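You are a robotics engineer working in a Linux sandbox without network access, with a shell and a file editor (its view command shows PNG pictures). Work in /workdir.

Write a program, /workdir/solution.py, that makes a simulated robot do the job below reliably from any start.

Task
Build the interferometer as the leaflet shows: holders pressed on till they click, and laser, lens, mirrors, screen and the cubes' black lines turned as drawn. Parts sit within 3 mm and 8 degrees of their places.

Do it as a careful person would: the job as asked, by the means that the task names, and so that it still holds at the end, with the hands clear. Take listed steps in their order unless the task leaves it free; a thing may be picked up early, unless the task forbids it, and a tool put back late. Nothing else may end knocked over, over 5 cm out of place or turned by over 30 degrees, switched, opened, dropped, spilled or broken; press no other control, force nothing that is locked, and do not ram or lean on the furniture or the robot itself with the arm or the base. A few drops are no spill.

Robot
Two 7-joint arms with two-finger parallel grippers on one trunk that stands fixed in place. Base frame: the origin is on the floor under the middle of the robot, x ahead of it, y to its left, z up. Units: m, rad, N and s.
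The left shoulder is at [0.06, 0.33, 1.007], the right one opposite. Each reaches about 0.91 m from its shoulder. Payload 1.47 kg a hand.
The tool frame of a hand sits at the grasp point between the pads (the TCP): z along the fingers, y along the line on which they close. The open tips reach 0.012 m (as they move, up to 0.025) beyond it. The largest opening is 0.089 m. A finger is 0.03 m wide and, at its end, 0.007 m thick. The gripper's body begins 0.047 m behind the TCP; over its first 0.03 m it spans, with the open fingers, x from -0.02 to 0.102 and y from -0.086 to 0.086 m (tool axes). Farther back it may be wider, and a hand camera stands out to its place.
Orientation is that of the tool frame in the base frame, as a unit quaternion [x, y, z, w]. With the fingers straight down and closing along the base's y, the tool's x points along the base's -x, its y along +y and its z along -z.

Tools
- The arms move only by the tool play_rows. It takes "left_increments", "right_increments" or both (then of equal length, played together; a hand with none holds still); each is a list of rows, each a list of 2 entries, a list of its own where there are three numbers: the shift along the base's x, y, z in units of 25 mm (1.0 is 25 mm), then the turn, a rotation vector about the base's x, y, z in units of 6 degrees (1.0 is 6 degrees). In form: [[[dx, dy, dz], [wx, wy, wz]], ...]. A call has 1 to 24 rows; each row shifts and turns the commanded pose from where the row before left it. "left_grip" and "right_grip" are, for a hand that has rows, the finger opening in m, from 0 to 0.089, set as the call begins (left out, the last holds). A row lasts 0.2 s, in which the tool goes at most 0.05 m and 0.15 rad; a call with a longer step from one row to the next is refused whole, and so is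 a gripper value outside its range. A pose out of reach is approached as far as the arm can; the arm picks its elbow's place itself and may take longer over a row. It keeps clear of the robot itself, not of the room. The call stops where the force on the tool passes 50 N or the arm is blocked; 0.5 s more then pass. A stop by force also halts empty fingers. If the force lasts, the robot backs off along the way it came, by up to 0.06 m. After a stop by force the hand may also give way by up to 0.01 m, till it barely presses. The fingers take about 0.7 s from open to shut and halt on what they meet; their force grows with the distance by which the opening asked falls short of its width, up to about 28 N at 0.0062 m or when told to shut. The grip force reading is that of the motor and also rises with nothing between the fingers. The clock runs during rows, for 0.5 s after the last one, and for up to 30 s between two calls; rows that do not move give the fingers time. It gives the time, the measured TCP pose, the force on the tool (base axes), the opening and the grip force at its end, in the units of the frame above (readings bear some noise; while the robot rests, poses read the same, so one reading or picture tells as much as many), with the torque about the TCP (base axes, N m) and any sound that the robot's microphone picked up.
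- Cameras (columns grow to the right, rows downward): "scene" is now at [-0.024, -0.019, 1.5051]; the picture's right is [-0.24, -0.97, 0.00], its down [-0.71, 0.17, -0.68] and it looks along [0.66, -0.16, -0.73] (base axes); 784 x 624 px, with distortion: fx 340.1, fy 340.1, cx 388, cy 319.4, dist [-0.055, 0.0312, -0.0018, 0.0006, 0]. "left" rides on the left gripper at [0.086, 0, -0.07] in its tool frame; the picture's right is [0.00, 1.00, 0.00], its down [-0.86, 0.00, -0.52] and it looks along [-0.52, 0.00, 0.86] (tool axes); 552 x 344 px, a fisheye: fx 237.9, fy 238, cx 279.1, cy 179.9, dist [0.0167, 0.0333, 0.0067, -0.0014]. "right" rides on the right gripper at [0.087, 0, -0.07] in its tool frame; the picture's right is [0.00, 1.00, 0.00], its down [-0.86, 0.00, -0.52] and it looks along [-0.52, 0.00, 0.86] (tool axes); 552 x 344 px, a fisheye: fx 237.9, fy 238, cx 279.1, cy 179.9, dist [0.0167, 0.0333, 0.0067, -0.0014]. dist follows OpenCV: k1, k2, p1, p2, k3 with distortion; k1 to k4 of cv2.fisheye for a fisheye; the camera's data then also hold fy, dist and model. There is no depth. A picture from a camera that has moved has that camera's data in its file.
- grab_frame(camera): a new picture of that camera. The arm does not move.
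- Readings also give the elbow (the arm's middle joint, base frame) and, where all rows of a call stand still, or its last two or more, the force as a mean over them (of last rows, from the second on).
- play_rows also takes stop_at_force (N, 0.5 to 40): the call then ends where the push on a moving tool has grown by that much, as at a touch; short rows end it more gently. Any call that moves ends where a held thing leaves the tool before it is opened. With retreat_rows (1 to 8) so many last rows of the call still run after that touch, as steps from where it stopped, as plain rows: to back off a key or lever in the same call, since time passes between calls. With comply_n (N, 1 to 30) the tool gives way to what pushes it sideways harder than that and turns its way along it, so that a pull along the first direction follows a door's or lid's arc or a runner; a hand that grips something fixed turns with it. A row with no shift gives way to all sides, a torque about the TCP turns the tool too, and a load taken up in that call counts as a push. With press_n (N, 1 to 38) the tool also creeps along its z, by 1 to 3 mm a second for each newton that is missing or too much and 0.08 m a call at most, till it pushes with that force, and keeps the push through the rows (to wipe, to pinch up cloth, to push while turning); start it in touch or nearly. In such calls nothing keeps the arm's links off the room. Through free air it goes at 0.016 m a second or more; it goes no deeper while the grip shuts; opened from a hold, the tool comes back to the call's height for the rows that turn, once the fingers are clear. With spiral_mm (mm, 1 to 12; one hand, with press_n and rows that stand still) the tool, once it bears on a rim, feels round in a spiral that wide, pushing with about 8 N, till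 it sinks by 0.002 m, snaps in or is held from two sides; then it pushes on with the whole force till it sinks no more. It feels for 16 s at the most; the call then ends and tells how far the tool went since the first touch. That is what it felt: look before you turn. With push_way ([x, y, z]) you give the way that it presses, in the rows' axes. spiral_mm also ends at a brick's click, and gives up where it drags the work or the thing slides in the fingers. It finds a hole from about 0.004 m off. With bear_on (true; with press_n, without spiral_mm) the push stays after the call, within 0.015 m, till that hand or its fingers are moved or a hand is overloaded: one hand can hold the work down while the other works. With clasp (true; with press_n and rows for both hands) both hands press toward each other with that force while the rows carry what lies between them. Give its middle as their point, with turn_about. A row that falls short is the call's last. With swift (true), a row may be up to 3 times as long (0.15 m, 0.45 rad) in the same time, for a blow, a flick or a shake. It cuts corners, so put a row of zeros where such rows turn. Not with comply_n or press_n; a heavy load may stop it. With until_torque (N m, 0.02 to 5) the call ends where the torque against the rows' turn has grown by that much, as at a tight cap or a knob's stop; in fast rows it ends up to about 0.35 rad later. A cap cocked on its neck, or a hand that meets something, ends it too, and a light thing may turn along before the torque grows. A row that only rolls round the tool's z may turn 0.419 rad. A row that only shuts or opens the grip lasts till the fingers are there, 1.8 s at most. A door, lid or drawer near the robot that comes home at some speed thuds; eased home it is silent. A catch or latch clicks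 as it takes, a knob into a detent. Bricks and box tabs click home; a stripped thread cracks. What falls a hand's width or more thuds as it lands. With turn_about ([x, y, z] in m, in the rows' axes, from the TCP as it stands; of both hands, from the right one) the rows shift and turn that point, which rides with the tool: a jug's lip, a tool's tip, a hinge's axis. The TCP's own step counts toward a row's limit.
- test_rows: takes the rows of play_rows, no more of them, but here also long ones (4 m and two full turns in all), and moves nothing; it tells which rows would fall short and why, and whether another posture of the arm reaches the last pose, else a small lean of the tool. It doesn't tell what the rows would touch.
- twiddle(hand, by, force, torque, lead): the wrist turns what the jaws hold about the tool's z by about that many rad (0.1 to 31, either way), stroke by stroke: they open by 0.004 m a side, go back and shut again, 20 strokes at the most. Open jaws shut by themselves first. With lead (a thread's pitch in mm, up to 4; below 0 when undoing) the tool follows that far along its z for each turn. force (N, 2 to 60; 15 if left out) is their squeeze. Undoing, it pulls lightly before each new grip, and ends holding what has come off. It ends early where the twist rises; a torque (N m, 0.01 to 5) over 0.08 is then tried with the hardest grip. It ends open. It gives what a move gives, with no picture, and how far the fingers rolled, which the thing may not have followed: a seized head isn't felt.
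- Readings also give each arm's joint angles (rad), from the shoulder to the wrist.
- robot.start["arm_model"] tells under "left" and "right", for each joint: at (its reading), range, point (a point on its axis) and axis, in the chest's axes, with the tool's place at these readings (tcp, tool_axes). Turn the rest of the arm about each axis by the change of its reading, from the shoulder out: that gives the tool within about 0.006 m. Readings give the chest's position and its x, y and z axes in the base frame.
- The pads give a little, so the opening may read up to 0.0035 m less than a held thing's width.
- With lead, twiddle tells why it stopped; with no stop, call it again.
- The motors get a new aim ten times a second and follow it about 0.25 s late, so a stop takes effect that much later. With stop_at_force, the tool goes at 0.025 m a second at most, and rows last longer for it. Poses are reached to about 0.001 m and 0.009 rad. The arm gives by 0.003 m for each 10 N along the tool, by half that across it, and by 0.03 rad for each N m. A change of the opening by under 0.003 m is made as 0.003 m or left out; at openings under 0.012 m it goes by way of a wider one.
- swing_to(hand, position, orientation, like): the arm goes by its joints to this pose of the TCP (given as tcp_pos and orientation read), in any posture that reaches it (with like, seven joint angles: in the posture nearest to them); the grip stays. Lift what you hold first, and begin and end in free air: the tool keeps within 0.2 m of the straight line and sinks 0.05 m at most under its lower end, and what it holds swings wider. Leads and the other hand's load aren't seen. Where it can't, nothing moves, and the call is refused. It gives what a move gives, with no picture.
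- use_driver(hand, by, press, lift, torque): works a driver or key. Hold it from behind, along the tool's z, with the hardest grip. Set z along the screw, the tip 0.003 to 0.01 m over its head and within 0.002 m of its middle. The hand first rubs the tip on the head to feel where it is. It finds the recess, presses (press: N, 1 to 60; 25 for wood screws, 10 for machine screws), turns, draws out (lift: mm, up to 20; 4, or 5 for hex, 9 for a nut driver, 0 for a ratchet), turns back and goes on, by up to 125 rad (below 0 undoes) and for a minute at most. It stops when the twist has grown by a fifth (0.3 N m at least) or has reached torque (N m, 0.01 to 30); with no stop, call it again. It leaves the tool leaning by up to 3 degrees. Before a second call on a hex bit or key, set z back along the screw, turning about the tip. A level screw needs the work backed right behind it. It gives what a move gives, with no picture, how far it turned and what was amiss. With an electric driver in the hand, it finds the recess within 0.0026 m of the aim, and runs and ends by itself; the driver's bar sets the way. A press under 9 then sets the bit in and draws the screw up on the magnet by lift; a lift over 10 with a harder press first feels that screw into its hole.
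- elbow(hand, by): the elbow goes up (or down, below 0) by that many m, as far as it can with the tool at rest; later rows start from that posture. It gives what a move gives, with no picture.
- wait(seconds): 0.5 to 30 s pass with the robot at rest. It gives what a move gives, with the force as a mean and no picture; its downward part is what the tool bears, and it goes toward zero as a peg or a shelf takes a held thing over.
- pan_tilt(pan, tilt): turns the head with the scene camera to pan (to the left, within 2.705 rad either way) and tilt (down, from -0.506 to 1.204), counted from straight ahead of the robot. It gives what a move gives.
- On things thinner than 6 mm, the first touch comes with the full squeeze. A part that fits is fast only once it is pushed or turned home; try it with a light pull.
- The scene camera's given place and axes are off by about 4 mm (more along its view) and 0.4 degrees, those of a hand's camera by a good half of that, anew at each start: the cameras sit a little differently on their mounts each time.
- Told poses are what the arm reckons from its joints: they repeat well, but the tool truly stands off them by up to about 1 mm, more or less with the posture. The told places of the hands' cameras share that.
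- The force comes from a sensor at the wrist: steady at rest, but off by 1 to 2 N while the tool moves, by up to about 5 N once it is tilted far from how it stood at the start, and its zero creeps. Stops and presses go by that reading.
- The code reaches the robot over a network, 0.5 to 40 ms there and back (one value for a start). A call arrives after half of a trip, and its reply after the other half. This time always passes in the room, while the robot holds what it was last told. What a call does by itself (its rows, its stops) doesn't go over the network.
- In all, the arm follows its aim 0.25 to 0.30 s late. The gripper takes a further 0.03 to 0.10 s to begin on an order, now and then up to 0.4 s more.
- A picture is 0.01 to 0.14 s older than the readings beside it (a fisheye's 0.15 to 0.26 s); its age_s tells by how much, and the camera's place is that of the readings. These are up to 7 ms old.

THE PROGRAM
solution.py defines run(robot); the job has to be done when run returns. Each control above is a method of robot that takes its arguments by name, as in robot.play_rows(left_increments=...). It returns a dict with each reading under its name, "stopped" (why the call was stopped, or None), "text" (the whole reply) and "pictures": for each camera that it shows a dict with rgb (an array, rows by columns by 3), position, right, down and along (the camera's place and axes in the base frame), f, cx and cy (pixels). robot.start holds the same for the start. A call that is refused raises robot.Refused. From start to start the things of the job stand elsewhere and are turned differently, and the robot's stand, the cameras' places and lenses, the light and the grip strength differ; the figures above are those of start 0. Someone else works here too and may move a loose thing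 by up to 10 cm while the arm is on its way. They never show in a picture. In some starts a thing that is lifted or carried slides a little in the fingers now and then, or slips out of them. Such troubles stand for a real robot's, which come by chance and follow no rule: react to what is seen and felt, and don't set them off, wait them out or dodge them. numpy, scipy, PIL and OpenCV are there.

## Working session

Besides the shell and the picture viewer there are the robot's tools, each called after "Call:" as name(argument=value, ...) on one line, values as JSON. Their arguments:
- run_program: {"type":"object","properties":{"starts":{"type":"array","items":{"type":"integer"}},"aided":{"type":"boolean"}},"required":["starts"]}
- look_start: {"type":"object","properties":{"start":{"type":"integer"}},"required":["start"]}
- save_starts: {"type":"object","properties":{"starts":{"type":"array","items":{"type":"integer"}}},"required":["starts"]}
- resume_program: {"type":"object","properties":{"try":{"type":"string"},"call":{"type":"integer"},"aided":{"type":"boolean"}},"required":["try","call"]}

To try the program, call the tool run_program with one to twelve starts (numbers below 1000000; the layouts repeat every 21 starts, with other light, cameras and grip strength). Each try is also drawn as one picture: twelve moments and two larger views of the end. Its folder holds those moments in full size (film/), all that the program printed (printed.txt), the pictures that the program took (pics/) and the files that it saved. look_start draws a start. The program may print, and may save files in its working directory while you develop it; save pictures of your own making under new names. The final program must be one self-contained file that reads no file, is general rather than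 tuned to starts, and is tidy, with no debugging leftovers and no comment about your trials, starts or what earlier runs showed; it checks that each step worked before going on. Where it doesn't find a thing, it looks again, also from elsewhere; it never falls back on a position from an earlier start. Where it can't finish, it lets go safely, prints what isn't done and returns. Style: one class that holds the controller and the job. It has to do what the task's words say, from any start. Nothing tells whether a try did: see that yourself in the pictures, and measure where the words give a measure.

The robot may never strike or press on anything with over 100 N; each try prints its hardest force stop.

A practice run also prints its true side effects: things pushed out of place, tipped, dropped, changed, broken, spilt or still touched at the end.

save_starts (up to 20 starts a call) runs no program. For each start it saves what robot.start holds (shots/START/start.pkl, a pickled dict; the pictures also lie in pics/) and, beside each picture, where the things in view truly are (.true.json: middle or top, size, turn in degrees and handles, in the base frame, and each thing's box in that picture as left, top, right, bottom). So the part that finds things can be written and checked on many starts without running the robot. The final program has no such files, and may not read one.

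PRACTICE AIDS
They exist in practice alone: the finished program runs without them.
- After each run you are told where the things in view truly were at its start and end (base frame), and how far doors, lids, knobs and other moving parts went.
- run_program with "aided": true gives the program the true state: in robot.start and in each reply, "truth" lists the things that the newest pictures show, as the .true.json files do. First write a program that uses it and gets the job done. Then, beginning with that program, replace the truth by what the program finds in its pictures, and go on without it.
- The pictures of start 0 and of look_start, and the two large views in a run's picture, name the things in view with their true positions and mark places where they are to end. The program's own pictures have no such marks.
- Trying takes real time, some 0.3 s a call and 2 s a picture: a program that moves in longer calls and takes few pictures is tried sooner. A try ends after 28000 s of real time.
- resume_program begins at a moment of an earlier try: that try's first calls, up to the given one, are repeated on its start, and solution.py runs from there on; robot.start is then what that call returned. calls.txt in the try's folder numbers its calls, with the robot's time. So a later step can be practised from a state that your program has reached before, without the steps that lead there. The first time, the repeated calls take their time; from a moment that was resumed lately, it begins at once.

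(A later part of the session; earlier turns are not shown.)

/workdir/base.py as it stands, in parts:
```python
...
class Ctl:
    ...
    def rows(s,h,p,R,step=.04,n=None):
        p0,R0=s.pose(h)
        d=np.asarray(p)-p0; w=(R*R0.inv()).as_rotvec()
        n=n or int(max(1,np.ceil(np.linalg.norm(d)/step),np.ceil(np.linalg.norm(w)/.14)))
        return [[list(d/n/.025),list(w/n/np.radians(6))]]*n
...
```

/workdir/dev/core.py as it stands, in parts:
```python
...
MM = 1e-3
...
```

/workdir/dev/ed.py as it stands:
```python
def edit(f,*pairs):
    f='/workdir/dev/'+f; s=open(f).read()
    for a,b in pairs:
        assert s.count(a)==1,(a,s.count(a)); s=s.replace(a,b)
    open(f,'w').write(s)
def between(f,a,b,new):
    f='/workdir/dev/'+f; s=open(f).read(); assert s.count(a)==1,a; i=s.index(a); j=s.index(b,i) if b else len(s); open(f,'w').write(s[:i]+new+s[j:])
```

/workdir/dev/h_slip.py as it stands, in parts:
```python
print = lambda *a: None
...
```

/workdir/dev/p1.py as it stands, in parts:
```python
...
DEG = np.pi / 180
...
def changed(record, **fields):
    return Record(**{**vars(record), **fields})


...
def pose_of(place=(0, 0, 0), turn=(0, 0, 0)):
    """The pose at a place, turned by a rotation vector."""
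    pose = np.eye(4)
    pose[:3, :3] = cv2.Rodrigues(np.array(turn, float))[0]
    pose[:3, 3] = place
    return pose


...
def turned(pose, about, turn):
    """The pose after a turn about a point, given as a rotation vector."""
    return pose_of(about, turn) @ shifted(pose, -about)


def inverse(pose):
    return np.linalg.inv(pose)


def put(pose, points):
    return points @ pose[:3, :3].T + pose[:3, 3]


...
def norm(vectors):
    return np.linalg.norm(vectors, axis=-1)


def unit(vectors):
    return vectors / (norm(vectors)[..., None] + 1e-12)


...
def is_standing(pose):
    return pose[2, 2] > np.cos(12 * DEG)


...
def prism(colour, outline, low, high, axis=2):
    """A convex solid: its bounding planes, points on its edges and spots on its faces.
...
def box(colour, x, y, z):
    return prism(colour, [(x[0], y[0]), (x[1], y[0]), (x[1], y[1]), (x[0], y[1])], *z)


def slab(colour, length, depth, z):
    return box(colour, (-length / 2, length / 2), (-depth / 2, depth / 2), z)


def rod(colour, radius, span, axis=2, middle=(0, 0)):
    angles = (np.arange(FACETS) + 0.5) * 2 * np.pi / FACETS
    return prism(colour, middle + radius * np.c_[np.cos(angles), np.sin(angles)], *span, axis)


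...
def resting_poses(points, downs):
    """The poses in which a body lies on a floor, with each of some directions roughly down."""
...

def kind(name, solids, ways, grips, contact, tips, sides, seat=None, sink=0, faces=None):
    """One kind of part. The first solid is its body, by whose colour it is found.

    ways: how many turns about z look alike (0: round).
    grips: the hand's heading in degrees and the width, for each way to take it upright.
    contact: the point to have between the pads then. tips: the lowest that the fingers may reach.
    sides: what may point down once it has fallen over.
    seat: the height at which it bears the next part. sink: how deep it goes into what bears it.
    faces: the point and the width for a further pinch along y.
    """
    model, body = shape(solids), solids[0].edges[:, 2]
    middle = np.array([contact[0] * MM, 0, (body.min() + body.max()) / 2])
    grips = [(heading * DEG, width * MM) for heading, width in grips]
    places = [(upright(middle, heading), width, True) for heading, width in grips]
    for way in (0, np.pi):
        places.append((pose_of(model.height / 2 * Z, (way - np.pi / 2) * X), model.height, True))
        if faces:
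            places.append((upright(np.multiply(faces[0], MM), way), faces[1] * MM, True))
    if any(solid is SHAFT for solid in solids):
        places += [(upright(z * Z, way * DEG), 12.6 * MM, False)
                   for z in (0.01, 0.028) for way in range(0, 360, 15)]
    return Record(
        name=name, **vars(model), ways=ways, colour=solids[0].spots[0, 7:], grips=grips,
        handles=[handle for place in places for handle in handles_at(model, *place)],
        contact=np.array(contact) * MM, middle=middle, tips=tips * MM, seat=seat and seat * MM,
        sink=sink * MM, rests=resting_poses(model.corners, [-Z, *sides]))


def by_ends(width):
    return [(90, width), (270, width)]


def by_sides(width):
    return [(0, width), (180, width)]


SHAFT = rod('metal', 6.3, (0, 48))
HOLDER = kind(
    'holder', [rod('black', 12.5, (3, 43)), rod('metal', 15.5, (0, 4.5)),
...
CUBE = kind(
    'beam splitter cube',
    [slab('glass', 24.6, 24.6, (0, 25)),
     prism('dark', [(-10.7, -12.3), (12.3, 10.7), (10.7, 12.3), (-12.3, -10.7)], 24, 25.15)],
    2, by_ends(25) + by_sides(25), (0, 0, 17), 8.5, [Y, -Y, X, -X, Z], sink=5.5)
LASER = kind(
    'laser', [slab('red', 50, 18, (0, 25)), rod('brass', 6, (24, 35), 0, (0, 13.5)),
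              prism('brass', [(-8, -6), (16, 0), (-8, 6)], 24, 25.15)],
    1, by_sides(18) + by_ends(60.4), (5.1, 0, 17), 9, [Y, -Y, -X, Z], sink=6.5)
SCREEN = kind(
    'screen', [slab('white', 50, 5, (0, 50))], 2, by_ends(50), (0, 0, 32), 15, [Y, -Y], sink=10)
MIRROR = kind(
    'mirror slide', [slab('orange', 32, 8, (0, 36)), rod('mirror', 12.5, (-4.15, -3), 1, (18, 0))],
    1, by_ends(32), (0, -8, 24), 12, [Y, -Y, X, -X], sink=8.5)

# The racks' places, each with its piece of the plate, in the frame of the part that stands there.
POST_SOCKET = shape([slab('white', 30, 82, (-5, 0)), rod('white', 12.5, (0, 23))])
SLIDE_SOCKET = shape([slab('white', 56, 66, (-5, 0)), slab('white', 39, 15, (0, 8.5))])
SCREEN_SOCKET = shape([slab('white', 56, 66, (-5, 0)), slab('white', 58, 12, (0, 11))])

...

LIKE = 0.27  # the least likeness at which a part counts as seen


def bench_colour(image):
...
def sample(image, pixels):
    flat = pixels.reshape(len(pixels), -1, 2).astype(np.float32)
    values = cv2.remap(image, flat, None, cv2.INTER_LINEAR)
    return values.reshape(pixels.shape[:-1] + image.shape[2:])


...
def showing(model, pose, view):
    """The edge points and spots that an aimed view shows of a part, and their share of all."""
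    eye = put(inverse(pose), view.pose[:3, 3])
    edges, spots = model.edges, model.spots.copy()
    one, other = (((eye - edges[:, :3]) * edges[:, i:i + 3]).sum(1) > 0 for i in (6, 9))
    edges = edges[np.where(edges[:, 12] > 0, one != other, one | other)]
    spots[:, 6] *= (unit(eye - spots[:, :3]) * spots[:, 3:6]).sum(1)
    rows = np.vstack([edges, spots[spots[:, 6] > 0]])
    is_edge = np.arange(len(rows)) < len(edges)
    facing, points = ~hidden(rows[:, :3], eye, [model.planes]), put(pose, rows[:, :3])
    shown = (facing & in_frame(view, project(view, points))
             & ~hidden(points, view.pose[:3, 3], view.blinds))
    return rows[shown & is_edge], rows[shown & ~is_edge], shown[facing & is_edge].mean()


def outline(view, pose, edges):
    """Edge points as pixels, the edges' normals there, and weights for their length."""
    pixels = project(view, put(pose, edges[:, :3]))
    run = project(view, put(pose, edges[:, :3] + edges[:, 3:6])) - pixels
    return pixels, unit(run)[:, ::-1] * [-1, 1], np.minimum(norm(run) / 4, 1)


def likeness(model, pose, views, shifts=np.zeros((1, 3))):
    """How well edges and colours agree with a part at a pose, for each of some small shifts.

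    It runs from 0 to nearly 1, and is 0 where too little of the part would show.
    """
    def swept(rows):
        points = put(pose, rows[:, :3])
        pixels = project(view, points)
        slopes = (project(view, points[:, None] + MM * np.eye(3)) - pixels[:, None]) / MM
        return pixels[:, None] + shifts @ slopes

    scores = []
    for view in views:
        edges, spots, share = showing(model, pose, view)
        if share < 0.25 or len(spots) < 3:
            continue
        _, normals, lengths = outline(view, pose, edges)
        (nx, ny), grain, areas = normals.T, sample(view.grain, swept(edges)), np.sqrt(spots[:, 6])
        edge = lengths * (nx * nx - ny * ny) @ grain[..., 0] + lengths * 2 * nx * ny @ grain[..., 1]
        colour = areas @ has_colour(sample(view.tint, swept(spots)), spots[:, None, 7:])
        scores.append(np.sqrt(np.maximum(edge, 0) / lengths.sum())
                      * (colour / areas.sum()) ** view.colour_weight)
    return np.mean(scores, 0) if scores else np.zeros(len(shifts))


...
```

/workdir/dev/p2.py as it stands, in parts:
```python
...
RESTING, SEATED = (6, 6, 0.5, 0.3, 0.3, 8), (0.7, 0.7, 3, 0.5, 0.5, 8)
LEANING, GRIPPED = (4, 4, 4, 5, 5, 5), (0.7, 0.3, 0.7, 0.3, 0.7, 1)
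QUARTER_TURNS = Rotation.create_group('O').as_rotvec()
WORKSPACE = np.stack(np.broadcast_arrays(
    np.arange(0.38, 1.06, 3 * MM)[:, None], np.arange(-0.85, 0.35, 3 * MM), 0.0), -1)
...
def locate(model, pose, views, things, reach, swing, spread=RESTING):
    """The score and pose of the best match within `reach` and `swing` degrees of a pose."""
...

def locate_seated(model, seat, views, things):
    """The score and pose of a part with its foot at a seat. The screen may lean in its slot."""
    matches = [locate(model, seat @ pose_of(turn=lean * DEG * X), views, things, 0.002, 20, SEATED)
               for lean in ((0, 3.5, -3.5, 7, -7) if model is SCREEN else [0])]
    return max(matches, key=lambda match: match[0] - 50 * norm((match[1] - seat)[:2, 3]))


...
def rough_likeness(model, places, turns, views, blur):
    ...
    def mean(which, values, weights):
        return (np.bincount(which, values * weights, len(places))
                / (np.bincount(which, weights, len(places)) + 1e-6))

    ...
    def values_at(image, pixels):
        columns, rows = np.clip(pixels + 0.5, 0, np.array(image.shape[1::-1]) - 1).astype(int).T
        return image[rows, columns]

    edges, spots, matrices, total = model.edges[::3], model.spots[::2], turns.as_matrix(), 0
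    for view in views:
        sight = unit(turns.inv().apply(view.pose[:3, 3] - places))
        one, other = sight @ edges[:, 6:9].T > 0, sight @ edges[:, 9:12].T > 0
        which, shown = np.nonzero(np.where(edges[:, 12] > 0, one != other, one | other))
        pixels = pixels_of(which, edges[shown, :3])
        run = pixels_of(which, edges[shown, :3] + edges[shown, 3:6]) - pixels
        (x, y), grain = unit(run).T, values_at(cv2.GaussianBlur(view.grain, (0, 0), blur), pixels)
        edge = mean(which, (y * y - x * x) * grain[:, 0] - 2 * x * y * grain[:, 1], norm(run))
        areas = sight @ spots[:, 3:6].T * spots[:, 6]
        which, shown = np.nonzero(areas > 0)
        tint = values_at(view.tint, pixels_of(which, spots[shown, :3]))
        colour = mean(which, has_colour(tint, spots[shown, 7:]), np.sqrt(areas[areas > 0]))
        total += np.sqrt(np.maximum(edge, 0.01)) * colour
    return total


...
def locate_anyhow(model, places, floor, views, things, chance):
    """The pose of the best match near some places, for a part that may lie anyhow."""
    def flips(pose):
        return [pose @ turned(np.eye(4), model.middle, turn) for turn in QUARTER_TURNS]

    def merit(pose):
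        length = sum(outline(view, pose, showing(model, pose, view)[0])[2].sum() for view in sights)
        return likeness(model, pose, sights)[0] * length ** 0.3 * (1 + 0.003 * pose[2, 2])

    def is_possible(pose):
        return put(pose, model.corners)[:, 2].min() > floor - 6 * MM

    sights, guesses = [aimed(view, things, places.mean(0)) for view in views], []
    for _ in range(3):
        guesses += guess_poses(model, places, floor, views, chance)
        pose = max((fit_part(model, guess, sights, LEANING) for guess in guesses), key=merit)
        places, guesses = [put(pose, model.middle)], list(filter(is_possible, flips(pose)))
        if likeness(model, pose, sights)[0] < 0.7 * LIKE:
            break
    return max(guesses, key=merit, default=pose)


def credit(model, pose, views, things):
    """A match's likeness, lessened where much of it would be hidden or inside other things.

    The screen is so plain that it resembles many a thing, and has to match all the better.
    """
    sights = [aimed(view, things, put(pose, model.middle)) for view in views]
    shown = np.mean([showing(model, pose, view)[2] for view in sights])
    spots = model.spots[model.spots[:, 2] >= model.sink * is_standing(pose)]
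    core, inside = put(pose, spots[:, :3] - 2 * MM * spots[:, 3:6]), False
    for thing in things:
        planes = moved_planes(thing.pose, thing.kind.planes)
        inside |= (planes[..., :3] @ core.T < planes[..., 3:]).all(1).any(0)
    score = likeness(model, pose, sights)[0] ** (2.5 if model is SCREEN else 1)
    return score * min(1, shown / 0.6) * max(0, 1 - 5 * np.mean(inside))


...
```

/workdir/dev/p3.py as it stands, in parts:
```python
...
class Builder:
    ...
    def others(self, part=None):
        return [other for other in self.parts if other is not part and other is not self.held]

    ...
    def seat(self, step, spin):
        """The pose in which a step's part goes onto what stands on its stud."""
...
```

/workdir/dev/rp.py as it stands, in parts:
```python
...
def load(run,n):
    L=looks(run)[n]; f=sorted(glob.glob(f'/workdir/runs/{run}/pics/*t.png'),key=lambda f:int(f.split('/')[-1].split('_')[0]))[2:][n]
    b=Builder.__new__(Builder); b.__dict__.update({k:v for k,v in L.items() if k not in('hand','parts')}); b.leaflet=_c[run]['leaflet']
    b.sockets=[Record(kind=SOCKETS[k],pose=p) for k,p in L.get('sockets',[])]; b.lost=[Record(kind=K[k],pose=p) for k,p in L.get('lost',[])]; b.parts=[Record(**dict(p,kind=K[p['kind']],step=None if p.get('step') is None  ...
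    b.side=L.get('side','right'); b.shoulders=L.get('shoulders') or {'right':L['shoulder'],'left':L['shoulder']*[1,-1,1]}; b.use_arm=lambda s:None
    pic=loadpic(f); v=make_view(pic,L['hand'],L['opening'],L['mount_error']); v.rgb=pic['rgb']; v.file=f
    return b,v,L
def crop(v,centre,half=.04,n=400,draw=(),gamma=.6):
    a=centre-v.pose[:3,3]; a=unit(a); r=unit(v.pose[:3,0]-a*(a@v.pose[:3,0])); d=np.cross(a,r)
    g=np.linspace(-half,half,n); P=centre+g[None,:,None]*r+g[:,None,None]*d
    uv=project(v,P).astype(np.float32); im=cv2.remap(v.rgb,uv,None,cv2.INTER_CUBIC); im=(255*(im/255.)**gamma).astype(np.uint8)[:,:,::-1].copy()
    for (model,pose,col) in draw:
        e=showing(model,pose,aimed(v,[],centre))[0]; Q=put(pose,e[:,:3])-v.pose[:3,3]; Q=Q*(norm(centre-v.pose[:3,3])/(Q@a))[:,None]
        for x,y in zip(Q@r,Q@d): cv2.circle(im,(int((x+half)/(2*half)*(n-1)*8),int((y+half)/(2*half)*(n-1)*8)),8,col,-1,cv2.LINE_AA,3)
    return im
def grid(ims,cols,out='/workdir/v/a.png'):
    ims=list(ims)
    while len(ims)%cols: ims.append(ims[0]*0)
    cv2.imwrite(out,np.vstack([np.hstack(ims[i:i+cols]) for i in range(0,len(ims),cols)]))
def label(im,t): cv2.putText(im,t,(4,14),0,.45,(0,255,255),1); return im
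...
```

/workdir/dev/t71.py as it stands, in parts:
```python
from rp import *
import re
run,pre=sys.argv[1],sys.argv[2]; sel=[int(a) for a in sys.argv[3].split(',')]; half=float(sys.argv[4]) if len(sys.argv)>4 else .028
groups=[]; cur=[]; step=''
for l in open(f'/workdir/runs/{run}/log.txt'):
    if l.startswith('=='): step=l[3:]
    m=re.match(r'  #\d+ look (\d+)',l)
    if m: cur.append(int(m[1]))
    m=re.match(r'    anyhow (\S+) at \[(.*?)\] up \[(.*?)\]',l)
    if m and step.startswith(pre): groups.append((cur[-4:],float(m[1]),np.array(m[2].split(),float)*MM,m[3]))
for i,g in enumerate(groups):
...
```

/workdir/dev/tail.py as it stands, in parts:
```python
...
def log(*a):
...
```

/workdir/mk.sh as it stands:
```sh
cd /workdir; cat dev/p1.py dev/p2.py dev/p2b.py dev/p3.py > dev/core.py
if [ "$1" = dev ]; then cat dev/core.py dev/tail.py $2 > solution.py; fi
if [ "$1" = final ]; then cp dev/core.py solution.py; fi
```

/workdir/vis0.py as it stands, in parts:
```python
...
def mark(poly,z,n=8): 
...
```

View /workdir/v/a.png

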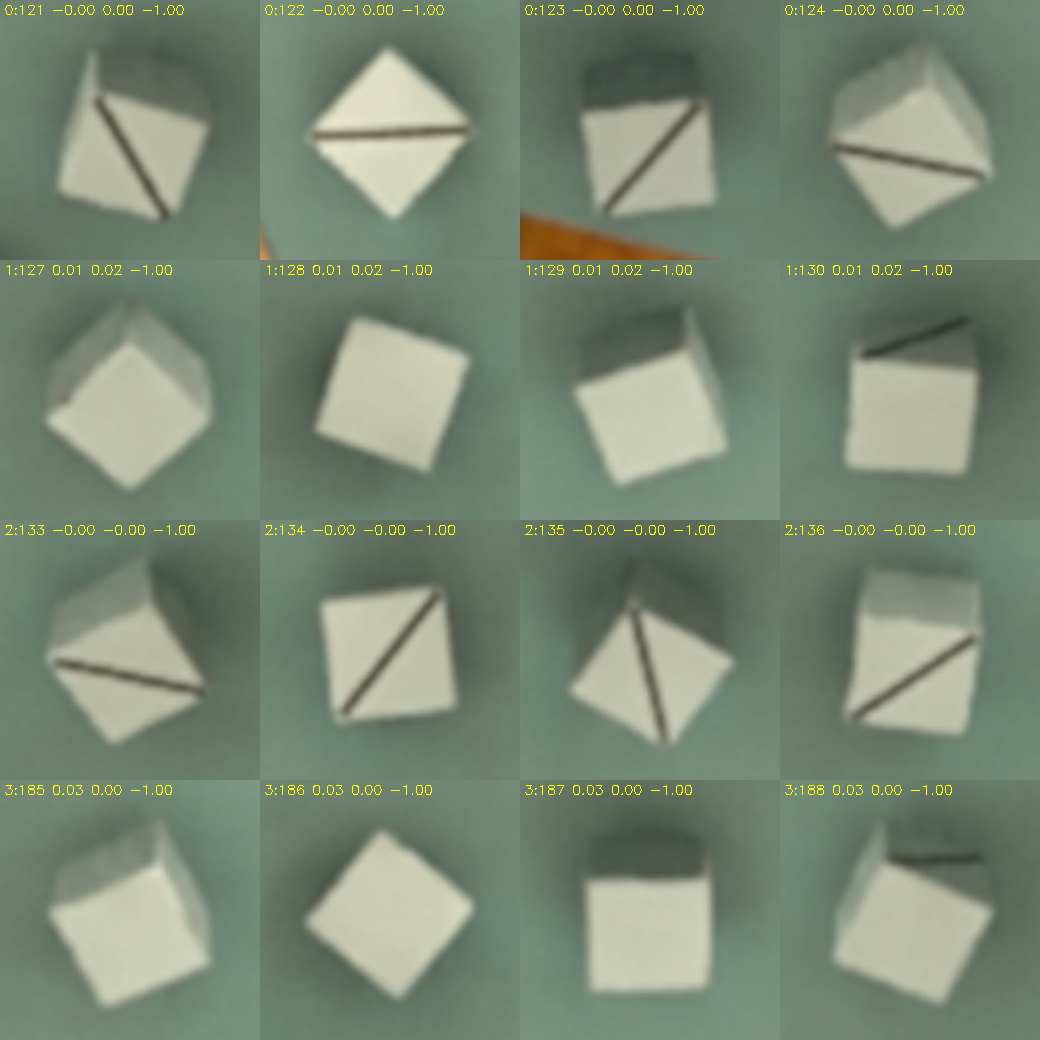

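```bash
cd /workdir && python3 dev/brief.py -s 035_start78 035_start80 035_start84 035_start81| grep -a "####\|^mirr\|^inspe" | sed 's/ P\[[^]]*\]//g; s/stopped in row [0-9]* (right hand)://' | cut -c1-250; python3 dev/brief.py -s 035_start77 035_start78 035_start79 035_start81 035_start76 | grep -a "####\|^screen@" | sed 's/ P\[[^]]*\]//g; s/stopped in row [0-9]* (right hand)://; s/ any/ /g; s/ C\.[0-9]*([^)]*)//g' | cut -c1-250; cd dev; python3 t71.py 035_start78 mirror 0,1 .034
```

```text
#### 035_start78
mirrors@nearmi A.68 A.31 L0 DROP !! dropped
mirrors@nearmi any.83 any.82 found at [506 -597 745] up [-0.01 -0.99 0.11] fi.76 L24 STOPOVER right w32 [580 -710 739] up [0.0 0.0 1.0] SET_DOWN
mirrors@nearmi any.78 found at [579 -710 757] up [-0.02 -0.02 1.00] fi.76 fi.46(0.5,3.1,-0.3|16.8) L0 S.63(-0.2,2.1,0.3|-0.2) C.70
inspect@inspec C.85 C.61(-0.4,3.4,-1.0|0.3) C.81(0.2,-2.6,0.4|0.3) C.46(5.3,1.5,0.0|0.2) C.64(2.0,-4.3,-0.8|3.2) C.66 C.77(-0.4,1.9,0.2|-0.6) C.69 C.57 C.53 C.61
#### 035_start80
mirrors@nearmi A.65 A.31(0.0,-11.0,-0.0|15.2) L0 DROP !! dropped
mirrors@nearmi any.26 any.01 any.11 any.14 any.11 any.00 any.00 any.17 any.00 any.00 any.13 any.00 any.00 any.00 any.00 any.00 found NOTHING !! none was found that can be taken DROP GIVEN UP mirror slide
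#### 035_start84
mirrors@farmir A.70 A.37(-0.2,-9.4,0.0|13.4) L0 DROP !! dropped
mirrors@farmir any.74 any.79 found at [569 -522 744] up [0.04 1.00 0.02] fi.68 fi.31(-7.1,-8.3,0.0|8.9) L0 S.63 C.62
mirrors@nearmi A.85 L2 STOPOVER right w36 [616 -681 744] up [0.0 1.0 0.0] DROP !! dropped
mirrors@nearmi any.75 any.78 found at [539 -487 745] up [0.00 -1.00 -0.00] fi.83 L0 STOPOVER right w36 [600 -432 744] up [0.0 -1.0 0.0] SET_DOWN
mirrors@nearmi any.74 found at [602 -450 745] up [0.04 -1.00 0.07] fi.78 L4 STOPOVER right w32 [600 -708 744] up [0.0 -1.0 0.0] SET_DOWN
mirrors@nearmi any.34 any.19 any.09 any.00 any.14 any.00 any.00 any.00 any.31 any.13 any.00 any.00 any.00 any.00 any.00 any.00 found at [604 -695 770] up [-0.05 -1.00 0.01] fi.87(-1.9,0.2,0.2|-0.0) L59 STOPOVER right w32 [600 -450 740] up [0.0 0.0 1.
mirrors@nearmi any.67 found at [599 -451 758] up [0.02 -0.01 1.00] fi.72(-0.0,0.5,-0.2|2.7) fi.47(0.1,2.1,-0.2|16.2) L0 S.63(-0.2,2.0,-0.5|0.3) C.69
#### 035_start81
mirrors@farmir A.72 A.52(-0.9,-11.1,0.0|3.5) L8 DROP !! dropped
mirrors@farmir any.57 found at [678 -562 754] up [-0.04 0.91 0.41] fi.67(-0.3,-0.2,-0.1|2.9) fi.48(2.0,-9.3,0.1|-7.9) L10 S.53 C.65(0.3,0.2,0.3|-3.0)
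mirrors@nearmi A.84(-2.1,-0.6,0.3|1.2) L41 STOPOVER right w32 [620 -410 740] up [0.0 0.0 1.0] SET_DOWN
mirrors@nearmi any.73 found at [619 -407 758] up [0.00 0.00 1.00] fi.78 fi.47(0.2,1.7,-0.1|14.9) L0 S.66 C.77(-0.1,2.2,-0.6|1.6)
#### 035_start77
screen@screen A.61 L15 DROP !! dropped
screen@screen .20 .11 .23 .16 .08 .02 .03 .31 .32 .26 .28 .23 .19 .21 .22 .19 .21 .13 .20 .11 .17 .25 .19 .00 .02 found at [637 -361 755] up [-0.01 1.00 0.03] !! none was found that can be taken
screen@screen .31 .20 .19 .19 .09 .31 .12 .24 .18 .21 .12 .21 .21 .25 .26 .29 .37 found at [687 -598 769] up [-0.00 0.00 1.00] fi.58 L15 G(-8.8,32.8|-0.4) S.61 !! it does not go home
screen@screen S.65 G(9.1,-28.5|17.9) !! it does not go home
screen@screen PUT_AWAY SET_DOWN G(0.1,-6.7|-26.2)
screen@screen .64 found at [541 -211 742] up [-0.01 1.00 -0.00] fi.93 L60 STOPOVER right w50 [540 -130 740] up [0.0 0.0 1.0] SET_DOWN
screen@screen .62 .63 found at [542 -87 743] up [-0.01 1.00 0.01] fi.91 L59 STOPOVER right w50 [540 -130 740] up [0.0 0.0 1.0] SET_DOWN
screen@screen .60 .60 found at [541 -91 743] up [0.01 1.00 0.01] fi.92 L59 STOPOVER right w50 [540 -130 740] up [0.0 0.0 1.0] SET_DOWN
#### 035_start78
screen@screen A.48 L2 DROP !! dropped
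screen@screen .51 .48 found at [702 -627 752] up [0.18 0.95 0.24] fi.84 L19 STOPOVER right w50 [602 -697 742] up [0.0 1.0 0.0] SET_DOWN
screen@screen .69 found at [580 -710 742] up [0.00 1.00 -0.00] fi.78 L0 STOPOVER right w50 [542 -122 742] up [0.0 1.0 0.0] SET_DOWN
screen@screen .68 found at [521 -109 742] up [-0.00 -1.00 0.00] fi.82 L0 STOPOVER right w50 [542 -142 742] up [0.0 -1.0 0.0] SET_DOWN
screen@screen .67 found at [520 -129 742] up [-0.00 -1.00 0.01] fi.78 L0 STOPOVER right w50 [602 -697 742] up [0.0 -1.0 0.0] SET_DOWN
screen@screen .67 found at [581 -711 742] up [-0.00 -1.00 0.01] fi.78 L0 STOPOVER right w50 [542 -142 742] up [0.0 -1.0 0.0] SET_DOWN
screen@screen .63 found at [520 -129 742] up [0.00 -1.00 -0.01] fi.93 L60 STOPOVER right w50 [520 -130 739] up [0.0 0.0 1.0] SET_DOWN
screen@screen .45 found at [520 -130 764] up [-0.01 -0.00 1.00] fi.78 L2 S.65 C.65
#### 035_start79
screen@screen A.66 L3 DROP !! dropped
screen@screen .63 .70 found at [684 -726 741] up [-0.00 -1.00 0.01] fi.81 L18 STOPOVER right w50 [602 -497 741] up [0.0 -1.0 0.0] SET_DOWN
screen@screen .69 found at [580 -510 741] up [-0.00 1.00 0.00] fi.91 L60 STOPOVER right w50 [500 -530 739] up [0.0 0.0 1.0] SET_DOWN
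screen@screen .25 .13 .17 .24 .27 .14 .11 .19 .23 .20 .17 .26 .18 .30 .25 .28 .23 .29 .11 .23 .22 .02 found at [928 7 765] up [-0.23 0.03 0.97] !! none was found that can be taken
screen@screen .23 .17 .21 .23 .22 .27 .12 .18 .24 .08 .04 .27 .14 .33 .17 .02 .17 .03 .04 found at [911 -230 759] up [0.67 0.75 0.00] !! none was found that can be taken
screen@screen .28 .29 .16 .14 .25 .23 .20 .21 .36 .19 .22 .22 .09 .14 .16 .18 .06 .03 .12 found at [906 -228 763] up [0.86 0.51 0.00] !! none was found that can be taken
screen@screen .28 .28 .25 .16 .16 .27 .23 .31 .23 .30 .29 .30 .20 .18 .13 .21 .07 .45 .00 .05 .02 .14 found at [597 -173 777] up [1.00 -0.06 -0.01] fi.47(-0.2,0.8,-3.5|0.0) fi.47(0.4,1.6,-6.6|0.0) fi.44(0.1,-1.4,-4.4|0.1) fi.47 L20 STOPOVER right w50
screen@screen .22 .17 .11 .21 .22 .16 .26 .27 .26 .11 .13 .19 .25 .23 .22 .25 .07 .07 .14 .08 .28 .13 .00 found NOTHING !! none was found that can be taken DROP GIVEN UP beam splitter cube DROP GIVEN UP screen
#### 035_start81
screen@screen A.62 L20 DROP !! dropped
screen@screen .32 .35 .41 found at [703 -564 752] up [0.02 0.98 0.20] fi.82 L5 STOPOVER right w50 [582 -122 742] up [0.0 1.0 0.0] SET_DOWN
screen@screen .61 found at [554 -99 742] up [0.01 -1.00 0.00] fi.93 L60 STOPOVER right w50 [560 -350 740] up [0.0 0.0 1.0] SET_DOWN
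screen@screen .56 found at [561 -352 765] up [0.00 -0.00 1.00] fi.89 L23 G(-1.1,3.9|1.2) S.70 C.59
#### 035_start76
screen@screen A.66 L18 DROP !! dropped
screen@screen .47 found at [744 -565 750] up [-0.01 -0.94 0.35] fi.79 L27 STOPOVER right w50 [620 -670 740] up [0.0 0.0 1.0] SET_DOWN
screen@screen .52 found at [620 -670 766] up [-0.00 -0.01 1.00] fi.83 L18 S.74 C.65 C.49
0 [136, 137, 138, 139] 0.83 [ 0.507 -0.598  0.745] -0.01 -0.99 0.11
1 [140, 141, 142, 143] 0.82 [ 0.506 -0.597  0.745] -0.01 -0.99 0.11
2 [146, 147, 148, 149] 0.78 [ 0.579 -0.71   0.757] -0.02 -0.02 1.00
```

View /workdir/v/a.png

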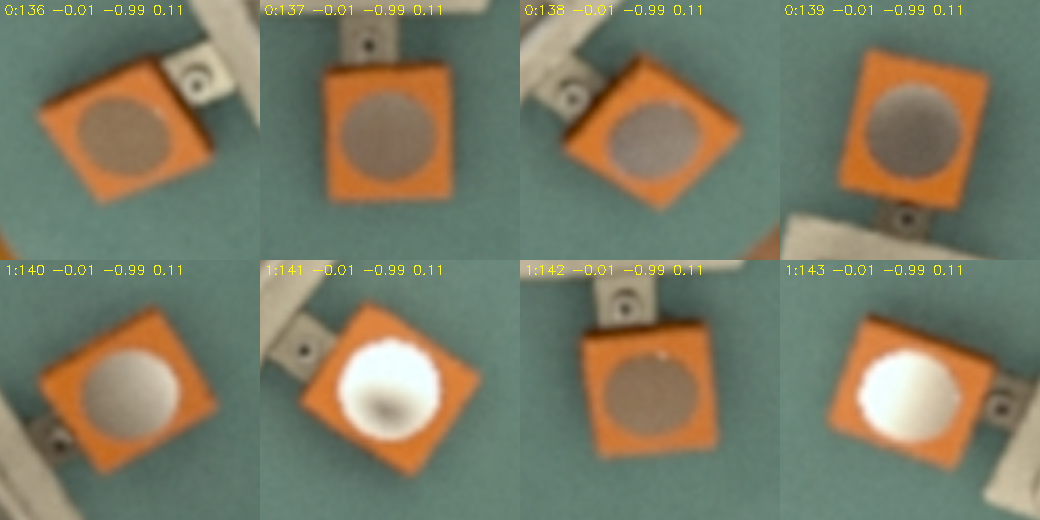

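```bash
cd /workdir/dev && cat > t72.py <<'E'
from rp import *
import re
def groups(run,pre):
    out=[]; cur=[]; step=''
    for l in open(f'/workdir/runs/{run}/log.txt'):
        if l.startswith('=='): step=l[3:]
        m=re.match(r'  #\d+ look (\d+)',l)
        if m: cur.append(int(m[1]))
        m=re.match(r'    anyhow (\S+) at \[(.*?)\] up \[(.*?)\]',l)
        if m and step.startswith(pre): out.append((cur[-4:],float(m[1]),np.array(m[2].split(),float)*MM,m[3]))
    return out
if __name__=='__main__':
    ims=[]
    for run,pre,i,c in [('035_start80','mirror',0,(515,-604,753)),('035_start84','mirror',5,(604,-695,750)),('035_start77','screen@',0,(700,-598,770))]:
        g=groups(run,pre)[i]; print(g)
        for n in g[0]: ims.append(label(crop(load(run,n)[1],np.array(c)*MM,.05,280,gamma=.8),f'{run} {n}'))
    grid(ims,4)
E
python3 t72.py; cd ..; grep -a -A14 "== screen clip" runs/035_start82/log.txt | head -24 | sed 's/ Q \[[^]]*\]//' | cut -c1-170
```

```text
([206, 207, 208, 209], 0.26, array([ 0.535, -0.608,  0.763]), '0.00 0.00 1.00')
([242, 243, 244, 245], 0.34, array([ 0.604, -0.695,  0.77 ]), '-0.05 -1.00 0.01')
([96, 97, 98, 99], 0.2, array([ 0.605, -0.596,  0.759]), '0.41 -0.89 0.22')
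== screen clip@screen
- approach
  #383 t978 20 [580.9 -25.8 844.5] e [-10.4 221.3 -58.2] F [0.7 -0.3 -0.2] M [0.05 0.09 0.01] w72.0     
  #384 look 104
    locate screen clip 0.79 (-0.4 1.5 -0.1 | 0.0 -0.0 -10.6)
  #385 t981 11 [579.7 -25.7 843.8] e [-1.4 0.0 -0.5] F [0.9 -0.2 -0.2] M [0.02 0.13 -0.01] w72.0     
  #386 look 105
    locate screen clip 0.84 (0.3 0.2 -0.2 | 0.1 0.0 0.0)
    plan lean 0 width 58.0 cost 0.1 
- take
  #387 t984 10 [580.0 -25.8 801.3] e [0.2 -0.1 -42.6] F [1.0 -0.5 0.1] M [0.08 0.14 -0.01] w72.0 T    
  #388 t986 3 [580.0 -25.8 801.3] e [0.2 -0.4 0.1] F [1.0 -0.8 0.2] M [0.10 0.15 -0.01] w57.6     
  #389 t988 7 [580.3 -26.8 901.3] e [0.5 -1.4 100.1] F [1.0 -0.4 -0.8] M [0.06 0.15 0.01] w57.6     
  #390 t989 4 [580.2 -26.7 901.3] e [0.1 -0.6 0.1] F [0.9 -0.1 -0.1] M [0.02 0.14 0.01] w64.0  heard: thud  THUD 
DROP
--
== screen clip@screen
- approach
- find
  #392 t994 14 [576.7 -51.1 889.9] e [-3.4 -25.0 -11.3] F [1.3 -0.2 -0.4] M [0.03 0.18 -0.01] w88.8     
  #393 look 106
  #394 t997 12 [541.5 2.5 891.9] e [-35.4 53.9 2.1] F [0.8 -0.2 0.3] M [0.04 0.11 -0.01] w88.8     
  #395 look 107
  #396 t1000 10 [607.1 -18.1 888.9] e [65.5 -20.7 -3.0] F [0.8 -0.4 -0.1] M [0.06 0.11 -0.01] w88.8     
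```

View /workdir/v/a.png

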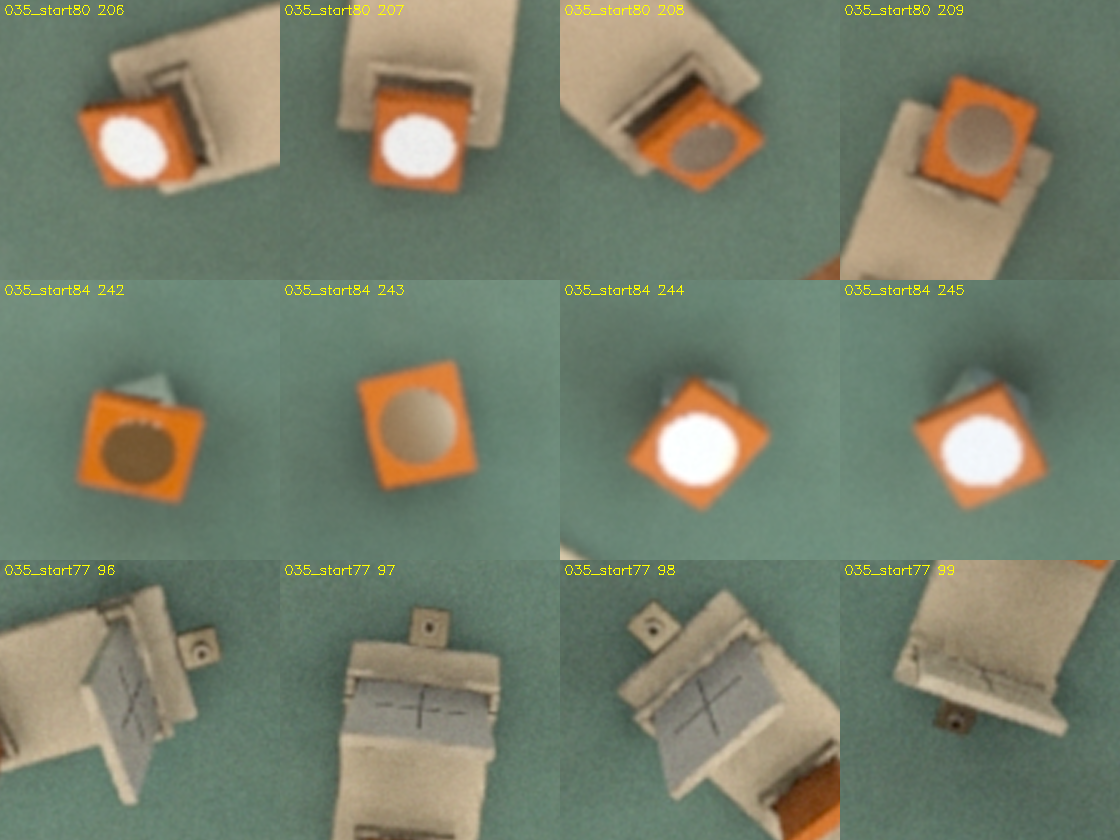

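```bash
cd /workdir/dev && cat > t73.py <<'E'
from t72 import *
ims=[]
for run in (76,77,78,79,81):
    run=f'035_start{run}'
    for i,g in enumerate(groups(run,'screen@')):
        if g[1]>.4:
            up=abs(float(g[3].split()[2]))>.9
            for n in ([g[0][0],g[0][2],g[0][3]] if up else [g[0][1]]): ims.append(label(crop(load(run,n)[1],g[2],.04,160,gamma=1),f'{run[-2:]} {i}'))
grid(ims,7)
E
python3 t73.py
```

```text
(no output)
```

View /workdir/v/a.png

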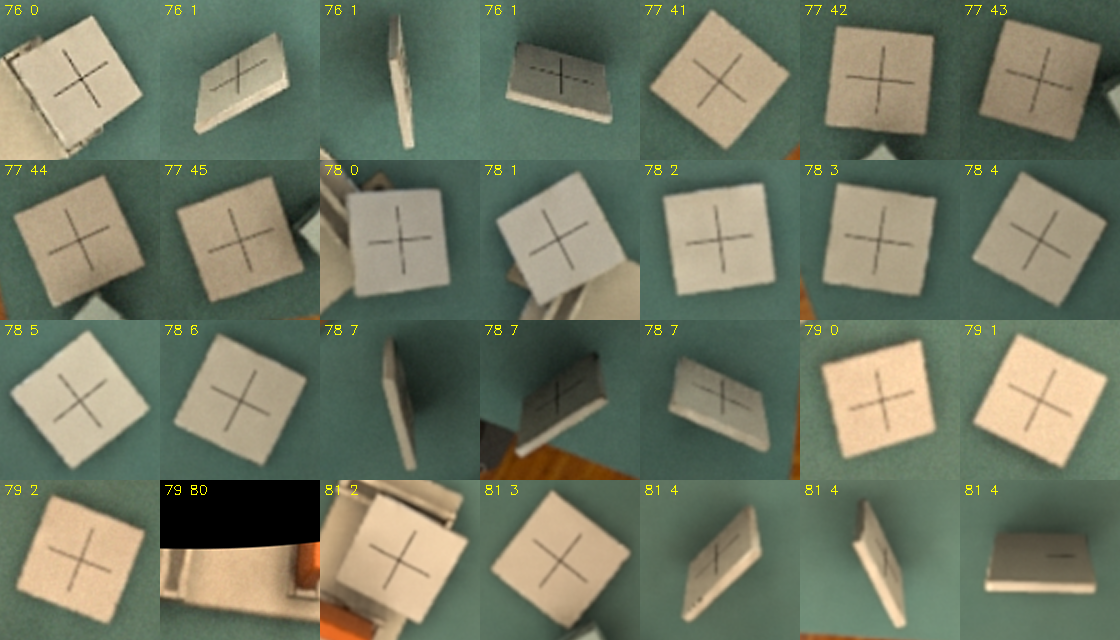

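```bash
cd /workdir/dev && python3 - <<'E'
from ed import *
edit('p1.py',
('''def kind(name, solids, ways, grips, contact, tips, sides, seat=None, sink=0, faces=None):
''','''def flips_about(middle):
    """The 24 ways to turn a part about its middle by quarter turns."""
    return [turned(np.eye(4), middle, turn) for turn in Rotation.create_group('O').as_rotvec()]


def kind(name, solids, ways, grips, contact, tips, sides, seat=None, sink=0, faces=None, marks=()):
'''),
('''    faces: the point and the width for a further pinch along y.
''','''    faces: the point and the width for a further pinch along y.
    marks: the flat solids on it that tell which way round it is.
'''),
('''    return Record(
        name=name,''','''    corners = np.array(solids[0].corners)
    twins = [flip for flip in flips_about(middle)
             if KDTree(corners).query(put(flip, corners))[0].max() < MM]
    return Record(
        name=name,'''),
('''        sink=sink * MM, rests=resting_poses(model.corners, [-Z, *sides]))
''','''        sink=sink * MM, rests=resting_poses(model.corners, [-Z, *sides]),
        marks=np.vstack([model.edges[:0]] + [mark.edges for mark in marks]),
        twins=twins if marks else [np.eye(4)])
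'''),
('''HOLDER = kind(''','''BLACK_LINE = prism('dark', [(-10.7, -12.3), (12.3, 10.7), (10.7, 12.3), (-12.3, -10.7)], 24, 25.15)
ARROW = prism('brass', [(-8, -6), (16, 0), (-8, 6)], 24, 25.15)
DISC = rod('mirror', 12.5, (-4.15, -3), 1, (18, 0))
CROSS = [slab('dark', 30, 5.3, (24.2, 25.8)), slab('dark', 1.6, 5.3, (10, 40))]
HOLDER = kind('''),
('''    'beam splitter cube',
    [slab('glass', 24.6, 24.6, (0, 25)),
     prism('dark', [(-10.7, -12.3), (12.3, 10.7), (10.7, 12.3), (-12.3, -10.7)], 24, 25.15)],
    2, by_ends(25) + by_sides(25), (0, 0, 17), 8.5, [Y, -Y, X, -X, Z], sink=5.5)
''','''    'beam splitter cube', [slab('glass', 24.6, 24.6, (0, 25)), BLACK_LINE],
    2, by_ends(25) + by_sides(25), (0, 0, 17), 8.5, [Y, -Y, X, -X, Z], sink=5.5, marks=[BLACK_LINE])
'''),
('''rod('brass', 6, (24, 35), 0, (0, 13.5)),
              prism('brass', [(-8, -6), (16, 0), (-8, 6)], 24, 25.15)],
    1, by_sides(18) + by_ends(60.4), (5.1, 0, 17), 9, [Y, -Y, -X, Z], sink=6.5)
''','''rod('brass', 6, (24, 35), 0, (0, 13.5)), ARROW],
    1, by_sides(18) + by_ends(60.4), (5.1, 0, 17), 9, [Y, -Y, -X, Z], sink=6.5, marks=[ARROW])
'''),
('''(0, 50))], 2, by_ends(50), (0, 0, 32), 15, [Y, -Y], sink=10)
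''','''(0, 50))],
    2, by_ends(50), (0, 0, 32), 15, [Y, -Y], sink=10, marks=CROSS)
'''),
('''rod('mirror', 12.5, (-4.15, -3), 1, (18, 0))],
    1, by_ends(32), (0, -8, 24), 12, [Y, -Y, X, -X], sink=8.5)
''','''DISC],
    1, by_ends(32), (0, -8, 24), 12, [Y, -Y, X, -X], sink=8.5, marks=[DISC])
'''),
('''def rod(colour''','''def slot(colour, length, depth, z):
    """The four walls of a slot, by its outer size."""
    x, y = length / 2, depth / 2
    return [box(colour, (-x, x), (-y, 2.5 - y), z), box(colour, (-x, x), (y - 2.5, y), z),
            box(colour, (-x, 2.5 - x), (-y, y), z), box(colour, (x - 2.5, x), (-y, y), z)]


def rod(colour'''),
("slab('white', 39, 15, (0, 8.5))])","*slot('white', 39, 15, (0, 8.5))])"),
("slab('white', 58, 12, (0, 11))])","*slot('white', 58, 12, (0, 11))])"),
('''    return rows[shown & is_edge], rows[shown & ~is_edge], shown[facing & is_edge].mean()
''','''    share = shown[is_edge].sum() / max(1, facing[is_edge].sum())
    return rows[shown & is_edge], rows[shown & ~is_edge], share
'''),
('''def likeness(model''','''def with_grain(normals, grain):
    """How well a picture's grain runs along edges that have these normals, from -1 to 1."""
    x, y = normals[..., 0], normals[..., 1]
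    return (x * x - y * y) * grain[..., 0] + 2 * x * y * grain[..., 1]


def marking(model, pose, views):
    """How clearly a part's marks show where a pose has them: UNMARKED if none would be in sight."""
    found, length = 4 * UNMARKED, 4
    for view in views:
        edges = showing(changed(model, edges=model.marks), pose, view)[0]
        if len(edges):
            pixels, normals, lengths = outline(view, pose, edges)
            found += lengths @ with_grain(normals, sample(view.grain, pixels))
            length += lengths.sum()
    return found / length


def likeness(model'''),
('''        (nx, ny), grain, areas = normals.T, sample(view.grain, swept(edges)), np.sqrt(spots[:, 6])
        edge = lengths * (nx * nx - ny * ny) @ grain[..., 0] + lengths * 2 * nx * ny @ grain[..., 1]
''','''        edge = lengths @ with_grain(normals[:, None], sample(view.grain, swept(edges)))
        areas = np.sqrt(spots[:, 6])
'''),
('''LIKE = 0.27  # the least likeness at which a part counts as seen
''','''LIKE = 0.27  # the least likeness at which a part counts as seen
UNMARKED = 0.15  # the marking that speaks neither for a pose nor against it
'''))
edit('p2.py',
("QUARTER_TURNS = Rotation.create_group('O').as_rotvec()\n",""),
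('''        (x, y), grain = unit(run).T, values_at(cv2.GaussianBlur(view.grain, (0, 0), blur), pixels)
        edge = mean(which, (y * y - x * x) * grain[:, 0] - 2 * x * y * grain[:, 1], norm(run))
''','''        grain = values_at(cv2.GaussianBlur(view.grain, (0, 0), blur), pixels)
        edge = mean(which, with_grain(unit(run)[:, ::-1] * [-1, 1], grain), norm(run))
'''),
('''    def flips(pose):
        return [pose @ turned(np.eye(4), model.middle, turn) for turn in QUARTER_TURNS]

''',''),
('''        places, guesses = [put(pose, model.middle)], list(filter(is_possible, flips(pose)))
''','''        places = [put(pose, model.middle)]
        guesses = list(filter(is_possible, pose @ flips_about(model.middle)))
'''),
('''def locate_seated(model, seat, views, things):
    """The score and pose of a part with its foot at a seat. The screen may lean in its slot."""
    matches = [locate(model, seat @ pose_of(turn=lean * DEG * X), views, things, 0.002, 20, SEATED)
               for lean in ((0, 3.5, -3.5, 7, -7) if model is SCREEN else [0])]
''','''def stances(model, seat):
    """The poses of a part with its foot at a seat. The screen may lean in its slot."""
    leans = (0, 3.5, -3.5, 7, -7) if model is SCREEN else [0]
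    return [seat @ pose_of(turn=lean * DEG * X) for lean in leans]


def locate_seated(model, seat, views, things):
    """The score and pose of the best match for a part with its foot at a seat."""
    matches = [locate(model, pose, views, things, 0.002, 20, SEATED)
               for pose in stances(model, seat)]
'''),
('''def credit(model''','''def right_way_round(model, pose, views, former):
    """Of the poses that give a part the same outline, the one that its marks bear out.

    Where they don't tell, it is taken to stand, or else to have turned least from a former pose.
    """
    def merit(twin):
        change = inverse(former) @ twin
        return (marking(model, twin, views) + 0.05 * is_standing(twin) + 0.01 * np.trace(change)
                - 0.1 * norm(change[:3, 3]))

    return max(pose @ model.twins, key=merit)


def credit(model'''))
E
cd ..; sh mk.sh; python3 dev/lint.py; cd dev; cat > t74.py <<'E'
from t72 import *
import os
jobs=[(f'035_start{r}',pre,k) for r in (76,77,78,79,80,81,84) for pre,k in (('beam',CUBE),('laser@',LASER),('mirror',MIRROR),('screen@',SCREEN))]
items=[]
for run,pre,k in jobs:
    G=groups(run,pre)
    for i,g in enumerate(G):
        if g[1]>(.29 if k is SCREEN else .25): items.append((run,k,i,g))
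items.append(('035_start77',SCREEN,0,(groups('035_start77','screen@')[0][0],0,np.array([.7,-.598,.77]),'')))
items.append(('035_start80',MIRROR,100,(groups('035_start80','mirror')[0][0],0,np.array([.515,-.604,.753]),'')))
out=[]
for run,k,i,(ns,s,c,up) in items[int(sys.argv[1])::2]:
    b=load(run,ns[3])[0]; views=[load(run,n)[1] for n in ns]; things=b.others()+b.sockets
    p=locate_anyhow(k,np.array([c]),b.level,views,things,b.chance)
    out.append((run,k.name,i,ns,s,p))
pickle.dump(out,open(f'/tmp/marks{sys.argv[1]}.pkl','wb')); print(len(out))
E
export OMP_NUM_THREADS=1 OPENBLAS_NUM_THREADS=1; (python3 t74.py 0 & python3 t74.py 1; wait)
```

```text
unused globals ['right_way_round']
unknown attrs set() unused set()
long lines []
53
53
```

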